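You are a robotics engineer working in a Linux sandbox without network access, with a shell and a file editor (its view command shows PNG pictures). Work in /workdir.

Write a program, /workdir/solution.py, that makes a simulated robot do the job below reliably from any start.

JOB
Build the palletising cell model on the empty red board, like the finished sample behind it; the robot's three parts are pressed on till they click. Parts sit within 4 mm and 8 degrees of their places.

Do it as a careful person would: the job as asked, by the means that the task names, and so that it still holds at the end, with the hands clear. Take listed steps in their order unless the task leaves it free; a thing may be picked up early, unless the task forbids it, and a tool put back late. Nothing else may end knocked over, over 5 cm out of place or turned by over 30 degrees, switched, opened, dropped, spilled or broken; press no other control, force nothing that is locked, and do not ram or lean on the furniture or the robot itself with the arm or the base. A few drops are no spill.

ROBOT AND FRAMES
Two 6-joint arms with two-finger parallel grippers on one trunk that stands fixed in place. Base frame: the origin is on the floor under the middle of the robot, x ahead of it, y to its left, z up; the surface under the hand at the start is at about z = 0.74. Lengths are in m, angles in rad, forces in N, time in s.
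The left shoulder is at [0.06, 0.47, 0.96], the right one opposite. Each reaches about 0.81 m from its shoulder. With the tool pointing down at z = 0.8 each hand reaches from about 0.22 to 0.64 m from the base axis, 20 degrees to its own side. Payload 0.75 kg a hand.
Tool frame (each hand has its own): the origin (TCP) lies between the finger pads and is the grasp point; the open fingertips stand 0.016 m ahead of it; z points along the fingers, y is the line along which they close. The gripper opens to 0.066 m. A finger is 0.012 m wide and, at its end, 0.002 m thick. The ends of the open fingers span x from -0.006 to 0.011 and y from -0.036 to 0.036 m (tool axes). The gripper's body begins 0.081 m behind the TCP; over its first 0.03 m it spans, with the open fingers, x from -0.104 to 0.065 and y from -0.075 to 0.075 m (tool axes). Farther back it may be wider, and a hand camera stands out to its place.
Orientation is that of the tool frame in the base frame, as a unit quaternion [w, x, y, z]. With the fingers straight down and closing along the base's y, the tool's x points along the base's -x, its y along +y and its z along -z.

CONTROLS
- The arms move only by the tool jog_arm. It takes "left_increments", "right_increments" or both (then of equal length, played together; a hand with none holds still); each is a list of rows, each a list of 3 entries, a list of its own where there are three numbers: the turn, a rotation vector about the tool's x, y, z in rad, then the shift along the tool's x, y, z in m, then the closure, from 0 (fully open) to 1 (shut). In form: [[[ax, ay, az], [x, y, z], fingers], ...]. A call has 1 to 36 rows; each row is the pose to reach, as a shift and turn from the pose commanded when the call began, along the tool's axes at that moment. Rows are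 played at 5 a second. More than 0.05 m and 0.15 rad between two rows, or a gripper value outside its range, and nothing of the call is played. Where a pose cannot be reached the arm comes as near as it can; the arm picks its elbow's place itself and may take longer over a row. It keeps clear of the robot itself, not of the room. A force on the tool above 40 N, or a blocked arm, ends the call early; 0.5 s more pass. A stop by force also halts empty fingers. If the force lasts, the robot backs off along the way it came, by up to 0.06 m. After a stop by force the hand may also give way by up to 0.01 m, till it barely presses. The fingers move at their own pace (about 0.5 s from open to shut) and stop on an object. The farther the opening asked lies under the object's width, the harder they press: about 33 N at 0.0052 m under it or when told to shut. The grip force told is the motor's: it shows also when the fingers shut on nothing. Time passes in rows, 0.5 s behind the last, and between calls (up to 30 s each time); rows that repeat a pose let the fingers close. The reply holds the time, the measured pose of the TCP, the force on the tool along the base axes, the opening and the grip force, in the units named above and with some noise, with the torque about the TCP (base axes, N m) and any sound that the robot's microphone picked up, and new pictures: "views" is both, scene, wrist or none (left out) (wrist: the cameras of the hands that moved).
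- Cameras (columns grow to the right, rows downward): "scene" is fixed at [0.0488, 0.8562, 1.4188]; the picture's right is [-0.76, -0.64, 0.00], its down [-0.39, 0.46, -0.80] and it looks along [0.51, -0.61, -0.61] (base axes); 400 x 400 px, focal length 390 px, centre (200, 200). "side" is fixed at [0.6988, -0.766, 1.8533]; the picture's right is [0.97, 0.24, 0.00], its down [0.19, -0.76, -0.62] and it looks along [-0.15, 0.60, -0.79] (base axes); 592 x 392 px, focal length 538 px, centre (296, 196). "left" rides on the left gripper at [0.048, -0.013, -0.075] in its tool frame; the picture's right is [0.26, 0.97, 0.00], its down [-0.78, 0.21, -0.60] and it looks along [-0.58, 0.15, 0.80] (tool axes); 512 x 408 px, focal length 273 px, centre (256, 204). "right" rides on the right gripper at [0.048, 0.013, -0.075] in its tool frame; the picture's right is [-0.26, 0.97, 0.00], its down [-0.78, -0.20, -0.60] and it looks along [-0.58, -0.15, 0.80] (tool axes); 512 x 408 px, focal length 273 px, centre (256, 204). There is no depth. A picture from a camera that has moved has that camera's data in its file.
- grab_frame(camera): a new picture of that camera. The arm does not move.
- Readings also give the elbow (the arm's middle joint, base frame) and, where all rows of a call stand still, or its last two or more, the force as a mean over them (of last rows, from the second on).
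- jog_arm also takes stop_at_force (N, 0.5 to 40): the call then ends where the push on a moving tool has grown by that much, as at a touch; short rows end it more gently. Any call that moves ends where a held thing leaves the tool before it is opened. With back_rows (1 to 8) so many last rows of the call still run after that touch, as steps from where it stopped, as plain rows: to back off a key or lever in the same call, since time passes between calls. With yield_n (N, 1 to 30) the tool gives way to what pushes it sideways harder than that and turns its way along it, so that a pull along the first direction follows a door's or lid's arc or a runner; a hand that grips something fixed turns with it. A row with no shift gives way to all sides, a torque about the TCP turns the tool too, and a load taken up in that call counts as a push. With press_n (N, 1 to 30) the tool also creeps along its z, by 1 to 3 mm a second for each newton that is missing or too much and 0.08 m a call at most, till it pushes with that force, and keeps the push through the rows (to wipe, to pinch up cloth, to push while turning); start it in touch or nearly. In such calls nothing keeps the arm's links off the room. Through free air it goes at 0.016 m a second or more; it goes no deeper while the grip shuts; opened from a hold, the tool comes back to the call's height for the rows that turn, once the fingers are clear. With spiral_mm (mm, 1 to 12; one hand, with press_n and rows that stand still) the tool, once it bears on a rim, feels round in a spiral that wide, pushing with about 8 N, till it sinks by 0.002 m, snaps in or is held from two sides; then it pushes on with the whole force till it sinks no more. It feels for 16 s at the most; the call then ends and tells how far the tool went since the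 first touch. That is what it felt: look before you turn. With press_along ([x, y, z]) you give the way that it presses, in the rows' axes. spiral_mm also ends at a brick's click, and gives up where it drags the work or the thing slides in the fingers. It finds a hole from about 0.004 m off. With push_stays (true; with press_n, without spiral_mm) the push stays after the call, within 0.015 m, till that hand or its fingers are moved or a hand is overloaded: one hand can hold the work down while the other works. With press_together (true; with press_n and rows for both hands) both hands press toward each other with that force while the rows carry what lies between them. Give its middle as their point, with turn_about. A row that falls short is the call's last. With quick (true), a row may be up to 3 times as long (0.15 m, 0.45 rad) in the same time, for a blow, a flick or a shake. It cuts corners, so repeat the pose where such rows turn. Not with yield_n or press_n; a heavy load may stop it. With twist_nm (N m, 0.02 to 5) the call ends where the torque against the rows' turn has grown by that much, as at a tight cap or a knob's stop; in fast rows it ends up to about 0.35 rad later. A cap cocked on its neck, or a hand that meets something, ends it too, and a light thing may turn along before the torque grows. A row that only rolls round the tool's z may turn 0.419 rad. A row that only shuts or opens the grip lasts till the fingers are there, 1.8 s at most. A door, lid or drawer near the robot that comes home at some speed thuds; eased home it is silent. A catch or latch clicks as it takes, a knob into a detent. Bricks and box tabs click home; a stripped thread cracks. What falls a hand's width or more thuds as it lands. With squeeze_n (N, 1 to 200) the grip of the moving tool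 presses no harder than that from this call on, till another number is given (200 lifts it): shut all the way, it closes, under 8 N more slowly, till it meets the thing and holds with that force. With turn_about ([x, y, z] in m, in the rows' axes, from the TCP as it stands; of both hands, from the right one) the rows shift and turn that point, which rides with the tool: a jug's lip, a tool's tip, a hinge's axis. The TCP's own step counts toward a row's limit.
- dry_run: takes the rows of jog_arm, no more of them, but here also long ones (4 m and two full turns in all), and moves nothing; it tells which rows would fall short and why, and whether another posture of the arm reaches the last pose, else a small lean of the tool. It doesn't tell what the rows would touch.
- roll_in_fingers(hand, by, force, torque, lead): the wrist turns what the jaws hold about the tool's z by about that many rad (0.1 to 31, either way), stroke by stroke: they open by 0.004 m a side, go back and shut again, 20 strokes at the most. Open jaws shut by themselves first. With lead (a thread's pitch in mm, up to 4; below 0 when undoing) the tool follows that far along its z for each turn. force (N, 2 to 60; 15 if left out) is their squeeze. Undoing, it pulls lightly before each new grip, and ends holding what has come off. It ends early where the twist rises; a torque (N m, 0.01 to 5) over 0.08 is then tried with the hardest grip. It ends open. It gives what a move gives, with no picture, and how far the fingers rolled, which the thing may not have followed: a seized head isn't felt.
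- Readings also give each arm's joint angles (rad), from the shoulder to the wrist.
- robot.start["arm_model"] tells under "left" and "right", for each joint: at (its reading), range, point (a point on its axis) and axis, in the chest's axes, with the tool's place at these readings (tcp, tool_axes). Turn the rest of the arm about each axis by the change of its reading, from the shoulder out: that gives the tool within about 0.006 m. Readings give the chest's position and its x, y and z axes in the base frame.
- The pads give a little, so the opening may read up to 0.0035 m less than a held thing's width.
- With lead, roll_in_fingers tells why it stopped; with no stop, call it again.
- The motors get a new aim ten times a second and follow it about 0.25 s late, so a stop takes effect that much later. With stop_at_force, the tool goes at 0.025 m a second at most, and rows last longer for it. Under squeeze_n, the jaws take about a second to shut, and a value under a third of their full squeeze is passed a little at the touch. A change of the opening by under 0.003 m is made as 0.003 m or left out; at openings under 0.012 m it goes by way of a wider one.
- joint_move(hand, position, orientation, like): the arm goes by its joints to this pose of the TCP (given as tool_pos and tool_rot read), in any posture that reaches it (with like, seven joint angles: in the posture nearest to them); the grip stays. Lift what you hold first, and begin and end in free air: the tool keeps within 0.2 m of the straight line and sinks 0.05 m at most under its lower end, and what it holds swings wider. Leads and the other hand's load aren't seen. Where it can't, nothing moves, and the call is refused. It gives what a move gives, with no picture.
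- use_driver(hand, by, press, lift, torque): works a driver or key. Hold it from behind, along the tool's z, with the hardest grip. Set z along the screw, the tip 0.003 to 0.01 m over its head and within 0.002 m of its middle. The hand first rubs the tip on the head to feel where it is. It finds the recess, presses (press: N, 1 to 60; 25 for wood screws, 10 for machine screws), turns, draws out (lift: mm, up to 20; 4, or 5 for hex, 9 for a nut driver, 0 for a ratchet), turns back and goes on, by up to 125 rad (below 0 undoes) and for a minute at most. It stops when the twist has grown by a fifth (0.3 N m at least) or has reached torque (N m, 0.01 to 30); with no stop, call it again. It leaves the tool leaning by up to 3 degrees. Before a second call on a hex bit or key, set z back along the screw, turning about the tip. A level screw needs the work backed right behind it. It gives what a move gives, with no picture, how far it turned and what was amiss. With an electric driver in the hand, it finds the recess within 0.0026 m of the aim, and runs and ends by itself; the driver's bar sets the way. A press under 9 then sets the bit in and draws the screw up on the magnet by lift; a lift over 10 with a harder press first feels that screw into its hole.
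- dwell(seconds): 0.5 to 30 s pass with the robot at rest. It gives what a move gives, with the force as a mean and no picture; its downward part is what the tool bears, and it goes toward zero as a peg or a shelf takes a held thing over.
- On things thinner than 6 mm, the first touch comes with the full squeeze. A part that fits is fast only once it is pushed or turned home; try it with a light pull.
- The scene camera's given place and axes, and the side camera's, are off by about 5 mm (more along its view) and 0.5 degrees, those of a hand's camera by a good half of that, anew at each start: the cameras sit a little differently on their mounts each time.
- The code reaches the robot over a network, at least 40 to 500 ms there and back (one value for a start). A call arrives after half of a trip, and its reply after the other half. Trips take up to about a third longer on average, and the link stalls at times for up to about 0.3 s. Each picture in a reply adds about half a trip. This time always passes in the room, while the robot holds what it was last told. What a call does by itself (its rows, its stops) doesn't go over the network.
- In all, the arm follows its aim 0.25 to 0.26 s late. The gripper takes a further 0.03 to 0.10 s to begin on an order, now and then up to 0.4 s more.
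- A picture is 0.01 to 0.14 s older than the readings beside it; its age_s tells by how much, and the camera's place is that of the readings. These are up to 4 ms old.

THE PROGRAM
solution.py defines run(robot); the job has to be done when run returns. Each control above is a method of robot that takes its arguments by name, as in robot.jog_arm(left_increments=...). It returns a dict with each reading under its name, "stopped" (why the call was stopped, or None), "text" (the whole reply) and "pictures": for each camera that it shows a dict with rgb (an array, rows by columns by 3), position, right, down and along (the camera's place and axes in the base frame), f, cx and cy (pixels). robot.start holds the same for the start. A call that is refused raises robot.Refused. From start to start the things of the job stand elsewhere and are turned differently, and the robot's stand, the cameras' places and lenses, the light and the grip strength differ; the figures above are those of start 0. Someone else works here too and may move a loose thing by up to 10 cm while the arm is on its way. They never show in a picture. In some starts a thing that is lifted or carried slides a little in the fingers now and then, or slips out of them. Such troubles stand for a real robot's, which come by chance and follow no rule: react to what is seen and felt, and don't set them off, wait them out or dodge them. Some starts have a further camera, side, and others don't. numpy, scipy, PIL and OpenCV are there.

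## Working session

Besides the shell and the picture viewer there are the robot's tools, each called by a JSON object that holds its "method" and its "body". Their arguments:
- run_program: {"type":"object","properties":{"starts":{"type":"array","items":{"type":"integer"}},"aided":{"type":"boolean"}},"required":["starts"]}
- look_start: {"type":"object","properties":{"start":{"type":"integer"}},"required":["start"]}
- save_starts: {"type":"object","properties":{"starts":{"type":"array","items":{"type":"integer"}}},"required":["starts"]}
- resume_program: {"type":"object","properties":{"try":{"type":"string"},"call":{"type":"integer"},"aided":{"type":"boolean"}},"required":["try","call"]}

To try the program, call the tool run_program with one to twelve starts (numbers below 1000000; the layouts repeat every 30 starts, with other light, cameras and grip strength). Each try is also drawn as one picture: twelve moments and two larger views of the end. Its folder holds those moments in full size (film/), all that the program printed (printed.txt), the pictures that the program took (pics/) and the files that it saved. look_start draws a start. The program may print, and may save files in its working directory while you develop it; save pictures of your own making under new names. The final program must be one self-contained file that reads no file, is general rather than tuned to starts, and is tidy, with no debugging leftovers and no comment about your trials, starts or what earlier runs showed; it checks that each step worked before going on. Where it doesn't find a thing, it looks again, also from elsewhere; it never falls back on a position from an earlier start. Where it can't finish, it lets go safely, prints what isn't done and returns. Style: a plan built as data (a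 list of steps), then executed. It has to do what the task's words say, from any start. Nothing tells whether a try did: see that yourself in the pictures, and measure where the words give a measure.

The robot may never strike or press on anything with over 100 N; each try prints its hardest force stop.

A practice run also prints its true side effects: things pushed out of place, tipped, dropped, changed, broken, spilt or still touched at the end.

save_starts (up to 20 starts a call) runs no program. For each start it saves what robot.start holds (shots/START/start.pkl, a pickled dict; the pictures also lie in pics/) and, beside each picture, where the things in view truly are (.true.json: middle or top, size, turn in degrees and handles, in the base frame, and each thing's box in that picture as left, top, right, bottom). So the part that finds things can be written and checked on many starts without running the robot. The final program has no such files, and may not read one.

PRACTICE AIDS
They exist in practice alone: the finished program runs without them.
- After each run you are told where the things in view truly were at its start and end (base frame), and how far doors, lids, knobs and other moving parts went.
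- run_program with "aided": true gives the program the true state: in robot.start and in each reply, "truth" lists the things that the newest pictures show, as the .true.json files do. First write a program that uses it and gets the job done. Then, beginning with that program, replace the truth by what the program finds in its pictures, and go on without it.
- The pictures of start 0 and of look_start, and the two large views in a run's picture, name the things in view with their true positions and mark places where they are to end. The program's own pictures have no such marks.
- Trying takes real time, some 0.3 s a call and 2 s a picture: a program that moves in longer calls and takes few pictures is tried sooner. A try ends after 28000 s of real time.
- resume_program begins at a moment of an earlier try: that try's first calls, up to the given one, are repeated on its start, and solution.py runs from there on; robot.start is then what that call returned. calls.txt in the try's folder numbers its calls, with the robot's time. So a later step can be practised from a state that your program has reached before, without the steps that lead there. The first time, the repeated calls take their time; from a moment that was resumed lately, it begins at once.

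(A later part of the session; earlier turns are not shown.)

```bash
cd /workdir && cat dev/core.py dev/replay.py dev/t_find.py dev/t_plan.py dev/lab.py dev/mk.sh dev/exp9.py dev/truth.py; ls; ls dev/*.pkl; ls runs/018_start32*
```

```text
import glob,pickle,sys,time
for f in sorted(glob.glob('/workdir/src/[a-y]_*.py')):
    exec(compile(open(f).read(),f,'exec'),globals())
np.set_printoptions(precision=2,suppress=True,linewidth=220)
def pics(run):
    L=pickle.load(open(f'/workdir/runs/{run}/log.pkl','rb'));out=[]
    for n,k,r in L:
        if n=='grab_frame':
            h=k['camera'];p=Picture(r['pictures'][h]);p.h=h;p.tag=r.get('tag');p.state=r.get('state');p.read=p.camera.copy();p.truth=r.get('truth');p.cmd=r.get('cmd');out.append(p)
    return out
def draw(p,items,others=(),scale=2,crop=None,gamma=0.7,step=2.0):
    im=(255*(p.rgb[...,::-1]/255.)**gamma).astype(np.uint8)
    im=cv2.resize(im,None,fx=scale,fy=scale,interpolation=cv2.INTER_CUBIC);allpx=[]
    for k,(sh,T) in enumerate(items):
        L=outline(p,sh,T,[x for j,x in enumerate(items) if j!=k]+list(others),step)
        if not len(L.points):continue
        px=(p.project(apply(T,L.points))[0]+.5)*scale-.5;allpx.append(px)
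        for q,w in zip(px,L.weight):cv2.circle(im,(int(round(q[0]*8)),int(round(q[1]*8))),7,(0,255,0) if w>.5 else (255,255,0),-1,cv2.LINE_AA,3)
    if crop and allpx:
        a=np.vstack(allpx);c=((a.min(0)+a.max(0))/2).astype(int);r=crop*scale//2
        im=cv2.copyMakeBorder(im,r,r,r,r,0)[c[1]:c[1]+2*r,c[0]:c[0]+2*r].copy()
    return im
sys.path.insert(0,'/workdir/dev')
from mont import mont
exec(open('/workdir/dev/core.py').read())
import json,re
STARTS=[30,32,33,35,36,41,44,46,52,54,59]
class Fake:
    def __init__(s,st):s.start=st;s.reply=None
    def grab_frame(s,camera):return s.reply
def survey(s):
    st,G=pickle.load(open(f'/workdir/runs/018_start{s}/survey.pkl','rb'));rb=Fake(st);w=World(rb)
    for a in w.arms:
        w.mount_camera(a,[Picture(st['pictures'][a.name])]+[Picture(r['pictures'][h]) for h,r,_ in G if h==a.name][:1])
    for h,r,state in G:
        for a in w.arms:a.read(state)
        rb.reply=r
        if h!='scene':w.look([a for a in w.arms if a.name==h][0])
    return w
NAMES={'model wheel':'wheel','magazine post':'post','model beacon':'beacon','model pallet':'pallet','model fence':'fence','model cabinet':'cabinet','robot base':'base','model board':'board'}
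def truth(s):
    from truth import things
    return [(NAMES[t['name']],pose(rot_z(t['yaw']*DEG),[*t['centre'][:2],t['foot_top_z'][0]])) for t in things(s%30) if t['name'] in NAMES]
exec(open('/workdir/dev/replay.py').read())
for s in map(int,sys.argv[1:]):
    t0=time.time();w=survey(s);o=[]
    for t in w.things:
        if t.lost:
            t1=time.time();ok=w.search(t,w.views);o.append(f"{t.kind.name[:3]}{'' if ok else '!!'}:"+'/'.join(f'{f.quality*100:.0f}' for f in w.finds)+(f'({time.time()-t1:.0f}s)' if time.time()-t1>3 else '')+(str((t.evidence-t.evidence[0]).round().astype(int)[1:]) if len(t.evidence)>1 else ''))
    L=truth(s);B=[T for k,T in L if k=='board'][0];C=B@inv(w.board.pose);e=[]
    for k,T in L:
        c=[(norm(twist_between(T,C@t.pose)[3:]),min(norm(twist_between(T@u,C@t.pose)[:3]) for u in t.kind.spins)) for t in w.things if t.known and t.kind.name==k]
        d,a=min(c) if c else (9,9)
        if d>.004 or a>.06 and not KINDS[k].round:e.append(f'{k} {d*1000:.0f}mm {a/DEG:.0f}deg')
    print(s,f'{time.time()-t0:.0f}s',' '.join(o),'ERR',e,twist_between(B,w.board.pose)[2:5]*[1/DEG,1000,1000],flush=True)
    pickle.dump(([(t.kind.name,t.pose) for t in w.things if t.known],[a.calibration.state for a in w.arms]),open(f'/workdir/dev/lay_{s}.pkl','wb'))
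exec(open('/workdir/dev/core.py').read())
from truth import things
NAMES={'model wheel':'wheel','magazine post':'post','model beacon':'beacon','model pallet':'pallet','model fence':'fence','model cabinet':'cabinet','robot base':'base','model board':'board'}
class FakeArm:
    def __init__(s,n):s.name=n;s.side=SIDES[n];s.calibration=Calibration(Belief(),s.side)
def layout(s):
    L=[(NAMES[t['name']],pose(rot_z(t['yaw']*DEG),[*t['centre'][:2],t['foot_top_z'][0]])) for t in things(s) if t['name'] in NAMES]
    B=[T for k,T in L if k=='board'][0]
    F=[T for k,T in L if k=='fence'];c=np.mean([T[:3,3] for T in F],0);L.append(('fence rack',pose(F[0][:3,:3],[*c[:2],.74])))
    P=[T[:3,3] for k,T in L if k=='post'];b=[T[:3,3] for k,T in L if k=='beacon'][0];d=unit(b-P[0]);L.append(('rod rack',pose(rot_z(math.atan2(d[1],d[0])),[*(b-.072*d)[:2],.74])))
    if len(P)<3:L=[x for x in L if x[0]!='post']+[('post',L[-1][1]@u) for u in ROD_RACK_SLOTS[:3]]
    x0=max(.72,apply(B,KINDS['board'].shape.corners)[:,0].max()+.03)
    fixed=[(Shape(painted('white',[box(0,240,-180,180,0,175),box(50,110,-140,40,0,265)])),pose(p=(x0,B[1,3],.74)))]
    rng=np.random.default_rng(s)
    for n in('upper arm','forearm'):
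        k=KINDS[n];R=Relief([(KINDS[a].shape,T) for a,T in L]+fixed)
        while 1:
            T=pose(rot_z(rng.uniform(0,6.3)),(rng.uniform(.3,.72),rng.uniform(-.6,-.1),.74))@k.rests[1+rng.integers(2)]@pose(p=-k.shape.middle*[1,0,1]);p=apply(T,k.load)*[1,1,0]+[0,0,.741]
            if R.gap(p,.024).min()>0 and p[:,0].min()>.26:break
        L.append((n,T))
    return L,B,fixed
def desc(T,h):
    t=T@h.tool;return f"{h.arm.name[0]}{math.degrees(math.acos(min(1,-t[2,2]))):.0f}{'v' if t[2,0]<-.1 else ''}"
if __name__=='__main__':
  arms=[FakeArm(n) for n in SIDES]
  for s in map(int,sys.argv[1:]):
    L,B,fixed=layout(s);placed=[];out=[];t0=time.time()
    for st in PLAN:
        best=None;k=KINDS[st.kind]
        for i,(n,T) in enumerate(L):
            if n!=st.kind:continue
            R=Relief([(KINDS[a].shape,U) for j,(a,U) in enumerate(L) if j!=i]+fixed+placed);ro=Router(arms,k,R,B@st.seat,st.clicks);pk=ro.picks(T);r=ro.route(pk)
            if best is None or r.cost<best[0].cost:best=(r,i,ro,pk)
        r,i,ro,pk=best;T=L.pop(i)[1];placed.append((k.shape,B@st.seat))
        if r.hold is None:out.append(f'!!{st.name}(picks {len(pk)} fin {len(ro.finishes(ro.all_holds))})');continue
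        how='P' if isinstance(r.then,Pass) else '' if r.then.final else 'T'
        if how or r.cost>3:out.append(f'{st.name[:2]}{st.name[-1]}:{how}{r.cost:.1f}')
    print(s,' '.join(out),f'{time.time()-t0:.0f}s',flush=True)

import pickle,time
SC=np.r_[[1/DEG]*3,[1000]*3]
np.set_printoptions(precision=2,suppress=True,linewidth=200)
class Rec:
    def __init__(s,robot):s.robot=robot;s.start=robot.start;s.Refused=robot.Refused;s.n=0;s.f=open('calls.log','w');s.last=robot.start
    def __getattr__(s,name):
        def f(**k):
            s.n+=1
            try:r=getattr(s.robot,name)(**k)
            except s.Refused as e:print('REFUSED',s.n,name,e);raise
            s.last={**s.last,**r};s.f.write(f'--- {s.n} {name} {str(k)[:200]}\n{r["text"]}\n');s.f.flush();return r
        return f
LOG=open('log.txt','w')
def say(*a):print(*a,file=LOG,flush=True)
def extra(r):return [l for l in r['text'].split('\n') if not l.startswith(('left_','right_','chest','time_s'))]
SURVEY=np.array([[-0.1,0.2,1.3,0,2.0,-0.3],[0.2,0.3,1.2,0,1.9,-0.2],[0.5,0.5,0.9,0,1.6,-0.9],[0.9,0.5,0.9,0,2.0,-0.5]])
PARK=np.array([0,-0.3,1.7,0,1.6,0])
BO=Shape(BOARD)
def carry_twist(frm,to):return np.block([[np.eye(3),np.zeros((3,3))],[-skew(to-frm),np.eye(3)]])
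def fing(a):return [(fingers(round(a.width*1000)),a.tool)]
def register(a,p,B,others=(),coarse=False):
    T=a.tool;A=-carry_twist(T[:3,3],B[:3,3]);cov=A@a.calibration.doubt(a.q)@A.T;st=None
    if coarse:
        c=coarse_match(p,likeness(p,np.zeros(3,np.float32)),BO,[B@pose(rot_z(x*DEG)) for x in(-4,0,4)],40,fing(a))
        if not c:return
        st=c[0][2]
    m=fit(p,BO,B,cov,fing(a)+list(others),24 if coarse else 6,start=st)
    if m.share>.45 and m.count>(400 if coarse else 60):
        tw=twist_between(T,B@inv(m.pose)@T);a.calibration.learn(a.q,tw,A.T@m.info@A*.3);p.camera=a.tool@a.mount
        say('reg',a.name,round(m.share,2),int(m.count),tw*SC)
    else:say('reg failed',round(m.share,2),int(m.count))
def tru(robot,name):
    return [pose(rot_z(t['yaw']*DEG),[*t['centre'][:2],t['foot_top_z'][0]]) for t in robot.last['truth'] if t['name']==name]
def setup(robot):
    arms={h:Arm(robot,h) for h in SIDES};B=tru(robot,'model board')[0]
    for a in arms.values():
        T=a.tool;T[2,3]=1.1;a.swing(a.calibration.joints(T,a.q));a.swing(PARK)
    for h,a in arms.items():
        P=[Picture(robot.start['pictures'][h])]
        for k,q in enumerate(SURVEY[2:]):
            a.swing(q);robot.dwell(seconds=.5);p=a.look()
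            if k==0:a.mount=find_mount(a.side,P+[p]);p.camera=a.tool@a.mount
            register(a,p,B,coarse=True)
        a.swing(PARK)
    return arms,B
def grasp_pose(point,closing,approach,pad=(.003,0,.008)):
    y=unit(np.array(closing,float));z=unit(np.array(approach,float));R=np.array([np.cross(y,z),y,z]).T
    return pose(R,point-R@pad)
def go(a,T):
    q=a.calibration.postures(T);ok=joint_room(q)>.02
    if not ok.any():raise Trouble('unreachable')
    q=q[ok][np.abs(q[ok]-a.q).sum(1).argmin()];return a.swing(a.calibration.joints(T,q))
def dump(p,items,others,name):
    im=(255*(p.rgb[...,::-1]/255.)**.7).astype(np.uint8);im=cv2.resize(im,None,fx=2,fy=2,interpolation=cv2.INTER_CUBIC)
    for k,(sh,T) in enumerate(items):
        L=outline(p,sh,T,[x for j,x in enumerate(items) if j!=k]+list(others),3)
        if len(L.points):
            for q in (p.project(apply(T,L.points))[0]+.5)*2-.5:cv2.circle(im,(int(round(q[0]*8)),int(round(q[1]*8))),7,(0,255,0),-1,cv2.LINE_AA,3)
    cv2.imwrite(name+'.jpg',im)
#!/bin/sh
cd /workdir; cat src/[a-y]_*.py dev/lab.py dev/$1.py > solution.py; python -m py_compile solution.py
def run(robot):
    robot=Rec(robot);bel=Belief();arms=[Arm(robot,h,bel) for h in SIDES];out=[]
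    for a in arms:
        T=a.pose;T[2,3]=1.1;a.swing(a.calibration.joints(T,a.q));a.swing(PARK)
    out.append(('scene',robot.grab_frame(camera='scene'),dict(robot.last,pictures=None)))
    for a in arms:
        for q in SURVEY[::-1]:
            a.swing(q);robot.dwell(seconds=.5);out.append((a.name,robot.grab_frame(camera=a.name),dict(robot.last,pictures=None)))
        a.swing(PARK)
    pickle.dump((robot.start,out),open('survey.pkl','wb'))
import json,glob
def things(s):
    seen={}
    for f in sorted(glob.glob(f'/workdir/shots/{s}/pics/*.true.json')):
        for t in json.load(open(f))['things']:
            seen[(t['name'],tuple(t['centre']))]=t
    return list(seen.values())
__pycache__
dev
pics
runs
shots
solution.py
src
start0
view
dev/board.pkl
dev/board2.pkl
dev/board3.pkl
dev/cal1.pkl
dev/cams.pkl
dev/fore.pkl
dev/fore2.pkl
dev/lay_30.pkl
dev/lay_32.pkl
dev/lay_33.pkl
dev/lay_35.pkl
dev/lay_36.pkl
dev/lay_41.pkl
dev/lay_44.pkl
dev/lay_46.pkl
dev/lay_52.pkl
dev/lay_54.pkl
dev/lay_59.pkl
dev/upper.pkl
calls.log
calls.txt
film
film.png
log.txt
pics
printed.txt
solution.py
survey.pkl
```

```bash
cd /workdir && cat dev/exp7.py dev/exp8.py; ls runs | tr '\n' ' '; cat shots/0/pics/*right*.true.json | head -60
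```

```text
def run(robot):
    robot=Rec(robot);base0=tru(robot,'robot base')[0];arms,B=setup(robot);a=arms['right'];rng=np.random.default_rng(0)
    BA=Shape(BASE)
    # servo test
    T=grasp_pose(np.array([.4,-.1,.9]),Y,-Z);go(a,T)
    for k in range(10):
        G=nudged(T,rng.normal(size=6)*np.r_[[.03]*3,[.02]*3]*(1 if k%2==0 else .08)) if k%2==0 else nudged(a.tool,rng.normal(size=6)*np.r_[[.005]*3,[.001]*3]);o=[]
        for i in range(4):a.glide(G);m=twist_between(a.tool,G)*SC;o.append(f'{norm(m[3:5]):.1f}/{m[5]:.1f}')
        a.read(robot.dwell(seconds=3));m=twist_between(a.tool,G)*SC;say(k,o,f'after 3s {norm(m[:3]):.2f}/{norm(m[3:]):.2f}',robot.last['right_contact_force'],(a.lag_state.T*1000).ravel().round())
    # base
    P=base0;seat=B@at(*BASE_SEAT,DECK);best=None
    for yaw in(0,90,180,270):
      for tilt in(0,-15,15):
        g=grasp_pose(np.array([0,0,.026]),rot_z(yaw*DEG)@Y,rot_z(yaw*DEG)@rot_y(tilt*DEG)@-Z)
        r=min(joint_room(a.calibration.postures(U@g))[0] for U in(shifted(P,.08*Z),P,seat,shifted(seat,.08*Z)))-abs(tilt)*.01
        if best is None or r>best[0]:best=(r,g,yaw,tilt)
    g=best[1];say('grasp',best[0],best[2:])
    go(a,shifted(P@g,.15*Z));a.settle(shifted(P@g,.05*Z),.002)
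    p=a.look();c=coarse_match(p,likeness(p,np.zeros(3,np.float32)),BA,[P],50,fing(a));m=fit(p,BA,P,spread([1*DEG,1*DEG,4*DEG],[.01,.01,.004]),fing(a),12,start=c[0][2]);say('base',m.share,twist_between(P,m.pose)*SC);P=m.pose;dump(p,[(BA,P)],fing(a),'a1')
    a.settle(P@g);p=a.look();m=fit(p,BA,P,spread(1*DEG,.002),fing(a),12);say('at grasp',m.share,twist_between(P,m.pose)*SC);P=m.pose;dump(p,[(BA,P)],fing(a),'a2')
    a.grip(0);say('width',a.width,robot.last['right_gripper_force']);H=inv(a.tool)@P
    a.glide(shifted(a.tool,.05*Z),free=False);go(a,shifted(seat@g,.08*Z));a.settle(shifted(seat,.025*Z)@inv(H),.002)
    for k,h in enumerate((.013,.013,None)):
        p=a.look();register(a,p,B,[(BA,a.tool@H)]);m=fit(p,BA,a.tool@H,spread(2*DEG,.002),fing(a)+[(BO,B)],12);say('held',m.share,twist_between(a.tool@H,m.pose)*SC,'to seat',twist_between(seat,m.pose)*SC);H=inv(a.tool)@m.pose;dump(p,[(BA,m.pose),(BO,B)],fing(a),f'b{k}')
        if h:a.settle(shifted(seat,h*Z)@inv(H))
    r=a.glide(shifted(seat,4*MM*Z)@inv(H),.004,free=False);say(twist_between(seat,a.tool@H)*SC,r['right_contact_force'],extra(r)[1:])
    for n in(6,10,14,18,22,26,30):
        r=a.play([a.aim]*10,press_n=n,press_along=(a.tool[:3,:3].T@-Z).tolist());say(n,twist_between(seat,a.tool@H)*SC,r['right_contact_force'],extra(r)[1:],[k for k in r if not k.startswith(('left','right'))])
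        if 'click' in r['text'] or r['stopped']:break
    a.play([a.aim]*2);say('still',twist_between(seat,a.tool@H)*SC,robot.last['right_contact_force'])
    p=a.look();register(a,p,B,[(BA,a.tool@H)]);m=fit(p,BA,a.tool@H,spread(2*DEG,.002),fing(a)+[(BO,B)],12);say('end',m.share,twist_between(a.tool@H,m.pose)*SC,'to seat',twist_between(seat,m.pose)*SC);dump(p,[(BA,m.pose),(BO,B)],fing(a),'c')
    a.play([a.q+a.lag(a.q,0)]*2);a.grip(.066);a.glide(shifted(a.tool,.05*Z))
    p=a.look();register(a,p,B,[(BA,seat)]);m=fit(p,BA,seat,spread(2*DEG,.002),fing(a)+[(BO,B)],12);say('after',m.share,twist_between(seat,m.pose)*SC);dump(p,[(BA,m.pose),(BO,B)],fing(a),'d')
def run(robot):
    robot=Rec(robot);arms={h:Arm(robot,h) for h in SIDES};a=arms['right'];D=[];rng=np.random.default_rng(0)
    l=arms['left'];T=l.tool;T[2,3]=1.1;l.swing(l.calibration.joints(T,l.q));l.swing(PARK)
    a.swing(PARK);a.grip(0)
    for tilt,p in((0,[.45,-.52]),(30,[.62,-.55])):
        G=grasp_pose(np.array([*p,.745]),Y,rot_y(-tilt*DEG)@-Z);go(a,shifted(G,.1*Z));a.glide(shifted(G,.03*Z));a.glide(shifted(G,-.008*Z),.004,free=False);q0=a.q.copy()
        J=jacobian(links(1,q0));K=np.array([43,265,227,100,100,30])
        for i in range(45):
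            F=np.r_[0,0,0,rng.normal(size=2)*[3,1],-rng.uniform(8,24)];F[:3]=rng.normal(size=3)*.15
            aim=q0+a.lag(q0,0)+J.T@F/K;n=int(2+np.abs(aim-a.aim).max()/.02)
            r=a.play([a.aim+(aim-a.aim)*t for t in np.linspace(0,1,n)[1:]]+[aim]*2);D.append((tilt,aim,a.q.copy(),np.r_[r['right_moment'],r['right_contact_force']],F,r['stopped']))
        a.play([a.aim+(q0-a.aim)*t for t in np.linspace(0,1,6)[1:]]);a.glide(shifted(G,.15*Z),free=False)
    pickle.dump(D,open('d.pkl','wb'))
003_start0 004_start28 005_start0 006_start0 007_start0 008_start0 009_start0 010_start0 011_start1 011_start12 011_start20 011_start4 012_start1 013_start1 014_start2 015_start2 016_start1 016_start12 017_start2 018_start30 018_start32 018_start33 018_start35 018_start36 018_start41 018_start43 018_start44 018_start46 018_start52 018_start54 018_start59 {"time_s": 0.0, "things": [{"name": "model board", "centre": [0.518, 0.193, 0.755], "size": [0.34, 0.22, 0.03], "yaw": -92.0, "tilt": 0, "foot_top_z": [0.74, 0.77], "box": [351, 63, 512, 215]}, {"name": "magazine post", "centre": [0.621, 0.57, 0.798], "size": [0.01, 0.01, 0.1], "yaw": -90.0, "tilt": 0, "foot_top_z": [0.748, 0.848]}, {"name": "model fence", "centre": [0.653, -0.038, 0.789], "size": [0.078, 0.009, 0.082], "yaw": -18.0, "tilt": 0, "foot_top_z": [0.748, 0.83], "box": [322, 218, 343, 273]}, {"name": "magazine post", "centre": [0.62, 0.522, 0.798], "size": [0.01, 0.01, 0.1], "yaw": -90.0, "tilt": 0, "foot_top_z": [0.748, 0.848]}, {"name": "model fence", "centre": [0.638, -0.086, 0.789], "size": [0.078, 0.009, 0.082], "yaw": -18.0, "tilt": 0, "foot_top_z": [0.748, 0.83], "box": [299, 217, 315, 273]}, {"name": "magazine post", "centre": [0.62, 0.474, 0.798], "size": [0.01, 0.01, 0.1], "yaw": -90.0, "tilt": 0, "foot_top_z":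 [0.748, 0.848]}, {"name": "model fence", "centre": [0.622, -0.133, 0.789], "size": [0.078, 0.009, 0.082], "yaw": -18.0, "tilt": 0, "foot_top_z": [0.748, 0.83], "box": [275, 216, 286, 272]}, {"name": "model beacon", "centre": [0.62, 0.426, 0.798], "size": [0.015, 0.015, 0.1], "yaw": -90.0, "tilt": 0, "foot_top_z": [0.748, 0.848]}, {"name": "model pallet", "centre": [0.465, -0.065, 0.748], "size": [0.056, 0.096, 0.016], "yaw": -111.0, "tilt": 0, "foot_top_z": [0.74, 0.756], "box": [277, 124, 321, 182]}, {"name": "model cabinet", "centre": [0.35, 0.21, 0.783], "size": [0.05, 0.032, 0.086], "yaw": 55.0, "tilt": 0, "foot_top_z": [0.74, 0.826], "box": [473, 0, 512, 42]}, {"name": "model wheel", "centre": [0.463, 0.459, 0.752], "size": [0.041, 0.041, 0.024], "yaw": 120.0, "tilt": 0, "foot_top_z": [0.74, 0.764]}, {"name": "model wheel", "centre": [0.786, 0.57, 0.752], "size": [0.041, 0.041, 0.024], "yaw": -126.0, "tilt": 0, "foot_top_z": [0.74, 0.764]}, {"name": "model wheel", "centre": [0.679, 0.278, 0.752], "size": [0.041, 0.041, 0.024], "yaw": 33.0, "tilt": 0, "foot_top_z": [0.74, 0.764]}, {"name": "model wheel", "centre": [0.508, 0.621, 0.752], "size": [0.041, 0.041, 0.024], "yaw": -104.0, "tilt": 0, "foot_top_z": [0.74, 0.764]}, {"name": "model wheel", "centre": [0.378, 0.523, 0.752], "size": [0.041, 0.041, 0.024], "yaw": 44.0, "tilt": 0, "foot_top_z": [0.74, 0.764]}, {"name": "robot base", "centre": [0.36, -0.242, 0.763], "size": [0.046, 0.046, 0.047], "yaw": 24.0, "tilt": 0, "foot_top_z": [0.74, 0.787], "box": [149, 102, 194, 144]}]}
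```

```bash
cd /workdir && grep -h -v -E '^(left_|right_|chest|time_s|---)' runs/01[4-7]_*/calls.log | sed -E 's/[-0-9.]+/N/g' | sort | uniq -c | sort -rn | head -30; tail -12 runs/015_start2/log.txt | cut -c1-260; grep -A3 -E '^--- [0-9]+ joint_move' runs/018_start32/calls.log | grep time_s | head -12 | tr '\n' ' '
```

```text
    753 right joints allow a turn about the tool's z of: [N, N]
     22 taken
     10 stops so far: N, the hardest at N N
      2 stopped in row N (right hand): the force on the tool passed its limit at N N (the readings are from after the stop); the commanded pose is now the measured one
      2 heard: snap
time_s: 1.2 time_s: 3.4 time_s: 4.4 time_s: 6.3 time_s: 8.5 time_s: 11.4 time_s: 14.4 time_s: 17.1 time_s: 20.1 time_s: 22.0 time_s: 24.9 time_s: 27.9 
```

```bash
cd /workdir && for r in runs/014_start2 runs/015_start2 runs/016_start1 runs/016_start12; do echo == $r; cat $r/printed.txt $r/log.txt 2>/dev/null | grep -E '^[0-9]+ \[|snap|still|end|after' | cut -c1-200 | tail -12; done; grep -B3 -A22 'heard: snap' runs/01[4-7]_*/calls.log | cut -d- -f2- | cut -c1-200 | head -40
```

```text
== runs/014_start2
== runs/015_start2
== runs/016_start1
8 ['0.7/-1.1', '0.7/-0.3', '0.9/0.6', '0.4/0.3'] after 3s 0.20/0.47 [-0.8, -1.6, -2.0] [ 1.  0. -0.  2. -0.  1.  0.  0. -2.  0. -1.  0.]
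9 ['0.9/0.3', '0.5/-0.1', '0.3/-0.4', '0.6/-0.5'] after 3s 0.19/0.91 [-2.8, -2.4, -2.1] [ 0.  1. -1.  1.  0.  0.  1.  1. -1.  1. -1.  1.]
6 [ 0.39 -0.32 -0.04  0.86  1.89  8.06] [-6.8, -10.2, 9.6] [] ['stopped', 'text', 'time_s', 'chest position', 'chest axes', 'truth', 'pictures']
10 [ 0.42 -0.35 -0.02  0.94  1.98  8.01] [-7.0, -10.7, 13.7] [] ['stopped', 'text', 'time_s', 'chest position', 'chest axes', 'truth', 'pictures']
14 [ 0.9  -0.73  0.28  2.28  3.65  8.29] [-5.5, -7.8, 16.4] [] ['stopped', 'text', 'time_s', 'chest position', 'chest axes', 'truth', 'pictures']
18 [ 1.22 -0.92  0.25  3.25  4.85  8.17] [-8.0, -12.6, 19.7] [] ['stopped', 'text', 'time_s', 'chest position', 'chest axes', 'truth', 'pictures']
22 [ 1.46 -1.09  0.29  3.71  5.88  7.58] [-10.5, -14.0, 22.6] [] ['stopped', 'text', 'time_s', 'chest position', 'chest axes', 'truth', 'pictures']
26 [ 2.13 -1.39  0.06  5.08  8.37  6.81] [-12.4, -17.8, 26.3] [] ['stopped', 'text', 'time_s', 'chest position', 'chest axes', 'truth', 'pictures']
30 [ 2.42 -1.23 -0.25  4.87 10.01 -3.25] [-7.9, -8.1, -0.9] ['heard: snap', 'stops so far: 1, the hardest at 43 N', 'stopped in row 10 (right hand): the force on the tool passed its limit at 43 N (the
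still [ 2.4  -1.2  -0.26  4.78  9.97 -3.18] [-7.9, -8.4, -0.9]
end 0.42601680394204056 [ 0.1   2.63  0.03 -1.15 -1.01  3.42] to seat [ 2.38  1.41 -0.25  3.71  8.24  0.3 ]
after 0.5188656616129819 [-0.76 -0.94 -0.18  5.66  6.91  9.56]
== runs/016_start12
8 ['1.3/-0.3', '0.8/-0.4', '1.5/0.8', '0.9/0.2'] after 3s 0.15/0.98 [4.0, 3.5, 0.3] [ 0. -1.  0.  0. -0.  2. -1.  2.  3. -0. -0. -3.]
9 ['0.5/0.8', '0.2/0.8', '0.2/0.5', '0.1/0.4'] after 3s 0.13/0.32 [2.0, 3.8, -0.4] [ 0. -2.  1.  1. -0.  1. -1.  2.  3. -1. -1. -2.]
6 [ 0.46 -0.02 -0.25  0.33  0.4   5.98] [-1.7, -4.5, 8.5] [] ['stopped', 'text', 'time_s', 'chest position', 'chest axes', 'truth', 'pictures']
10 [ 0.51 -0.08 -0.19  0.36  0.47  5.96] [-0.2, -1.1, 11.5] [] ['stopped', 'text', 'time_s', 'chest position', 'chest axes', 'truth', 'pictures']
14 [ 0.92 -0.41 -0.2   1.67  1.48  6.16] [-3.2, -5.6, 17.8] [] ['stopped', 'text', 'time_s', 'chest position', 'chest axes', 'truth', 'pictures']
18 [ 0.99 -0.42 -0.17  1.94  1.52  6.18] [-5.4, -8.8, 19.2] [] ['stopped', 'text', 'time_s', 'chest position', 'chest axes', 'truth', 'pictures']
22 [ 1.56 -0.77 -0.18  2.99  4.14 -1.23] [-8.3, -11.8, 26.6] [] ['stopped', 'text', 'time_s', 'chest position', 'chest axes', 'truth', 'pictures']
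26 [ 1.6  -0.77 -0.17  3.01  4.19 -1.33] [-10.9, -14.3, 28.5] [] ['stopped', 'text', 'time_s', 'chest position', 'chest axes', 'truth', 'pictures']
30 [ 2.29 -1.03 -0.56  4.65  6.73 -3.87] [3.7, 5.5, 5.0] ['heard: snap', 'stops so far: 1, the hardest at 40 N', 'stopped in row 10 (right hand): the force on the tool passed its limit at 40 N (the re
still [ 2.32 -1.08 -0.58  4.64  6.71 -3.92] [4.7, 5.9, 1.9]
end 0.4834195006286828 [-3.66  0.45  1.31  0.64 -3.33  2.1 ] to seat [-0.98 -0.49  0.62  1.46 -0.46  0.44]
after 0.5162673669970951 [-1.11 -2.39  0.32  1.67 -0.71  1.3 ]
right joints allow a turn about the tool's z of: [0.698, -5.411]
chest position: [-0.0, 0.0001, 0.9598]
chest axes: [[1.0, 0.0001, 0.0], [-0.0001, 1.0, 0.0], [0.0, 0.0, 1.0]]
runs/016_start1/calls.log:heard: snap
stops so far: 1, the hardest at 43 N
stopped in row 10 (right hand): the force on the tool passed its limit at 43 N (the readings are from after the stop); the commanded pose is now the measured one
--- 106 jog_arm {'right_increments': [[[0.0, 0.0, 0.0], [0.0, 0.0, 0.0], 1.0], [[0.0, 0.0, 0.0], [0.0, 0.0, 0.0], 1.0]]}
time_s: 198.6
left_tool_pos: [0.3495, 0.471, 1.1199]
left_tool_rot: [0.076, -0.003, 0.997, 0.0]
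left_contact_force: [-0.6, -0.3, -0.4]
left_mean force: [-0.01, -0.06, 0.15]
left_moment: [0.0, -0.01, -0.01]
left_width: 0.0661
left_gripper_force: 0.1
left_joint angles: [-0.002, -0.314, 0.0, 1.703, 0.0, 1.6, 0.002]
left_elbow: [0.0241, 0.4701, 1.2639]
right_tool_pos: [0.4391, 0.022, 0.7861]
right_tool_rot: [-0.103, 0.707, 0.69, 0.12]
right_contact_force: [-7.9, -8.4, -0.9]
right_mean force: [-7.38, -8.55, -0.41]
right_moment: [0.24, 0.05, -0.05]
right_width: 0.0406
right_gripper_force: 33.3
right_joint angles: [0.855, 1.004, 0.0, 0.89, 0.22, 1.0, 2.353]
right_elbow: [0.2471, -0.2551, 1.071]
-
right joints allow a turn about the tool's z of: [0.698, -5.236]
chest position: [-0.0003, -0.0001, 0.96]
chest axes: [[1.0, 0.0001, 0.0002], [-0.0001, 1.0, 0.0001], [-0.0002, -0.0001, 1.0]]
runs/016_start12/calls.log:heard: snap
stops so far: 1, the hardest at 40 N
stopped in row 10 (right hand): the force on the tool passed its limit at 40 N (the readings are from after the stop); the commanded pose is now the measured one
--- 105 jog_arm {'right_increments': [[[0.0, 0.0, 0.0], [0.0, 0.0, 0.0], 1.0], [[0.0, 0.0, 0.0], [0.0, 0.0, 0.0], 1.0]]}
time_s: 211.1
left_tool_pos: [0.3495, 0.4707, 1.1195]
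left_tool_rot: [0.076, -0.003, 0.997, 0.0]
left_contact_force: [0.2, -0.8, 0.0]
left_mean force: [0.03, 0.28, -0.1]
left_moment: [0.01, -0.01, -0.03]
```

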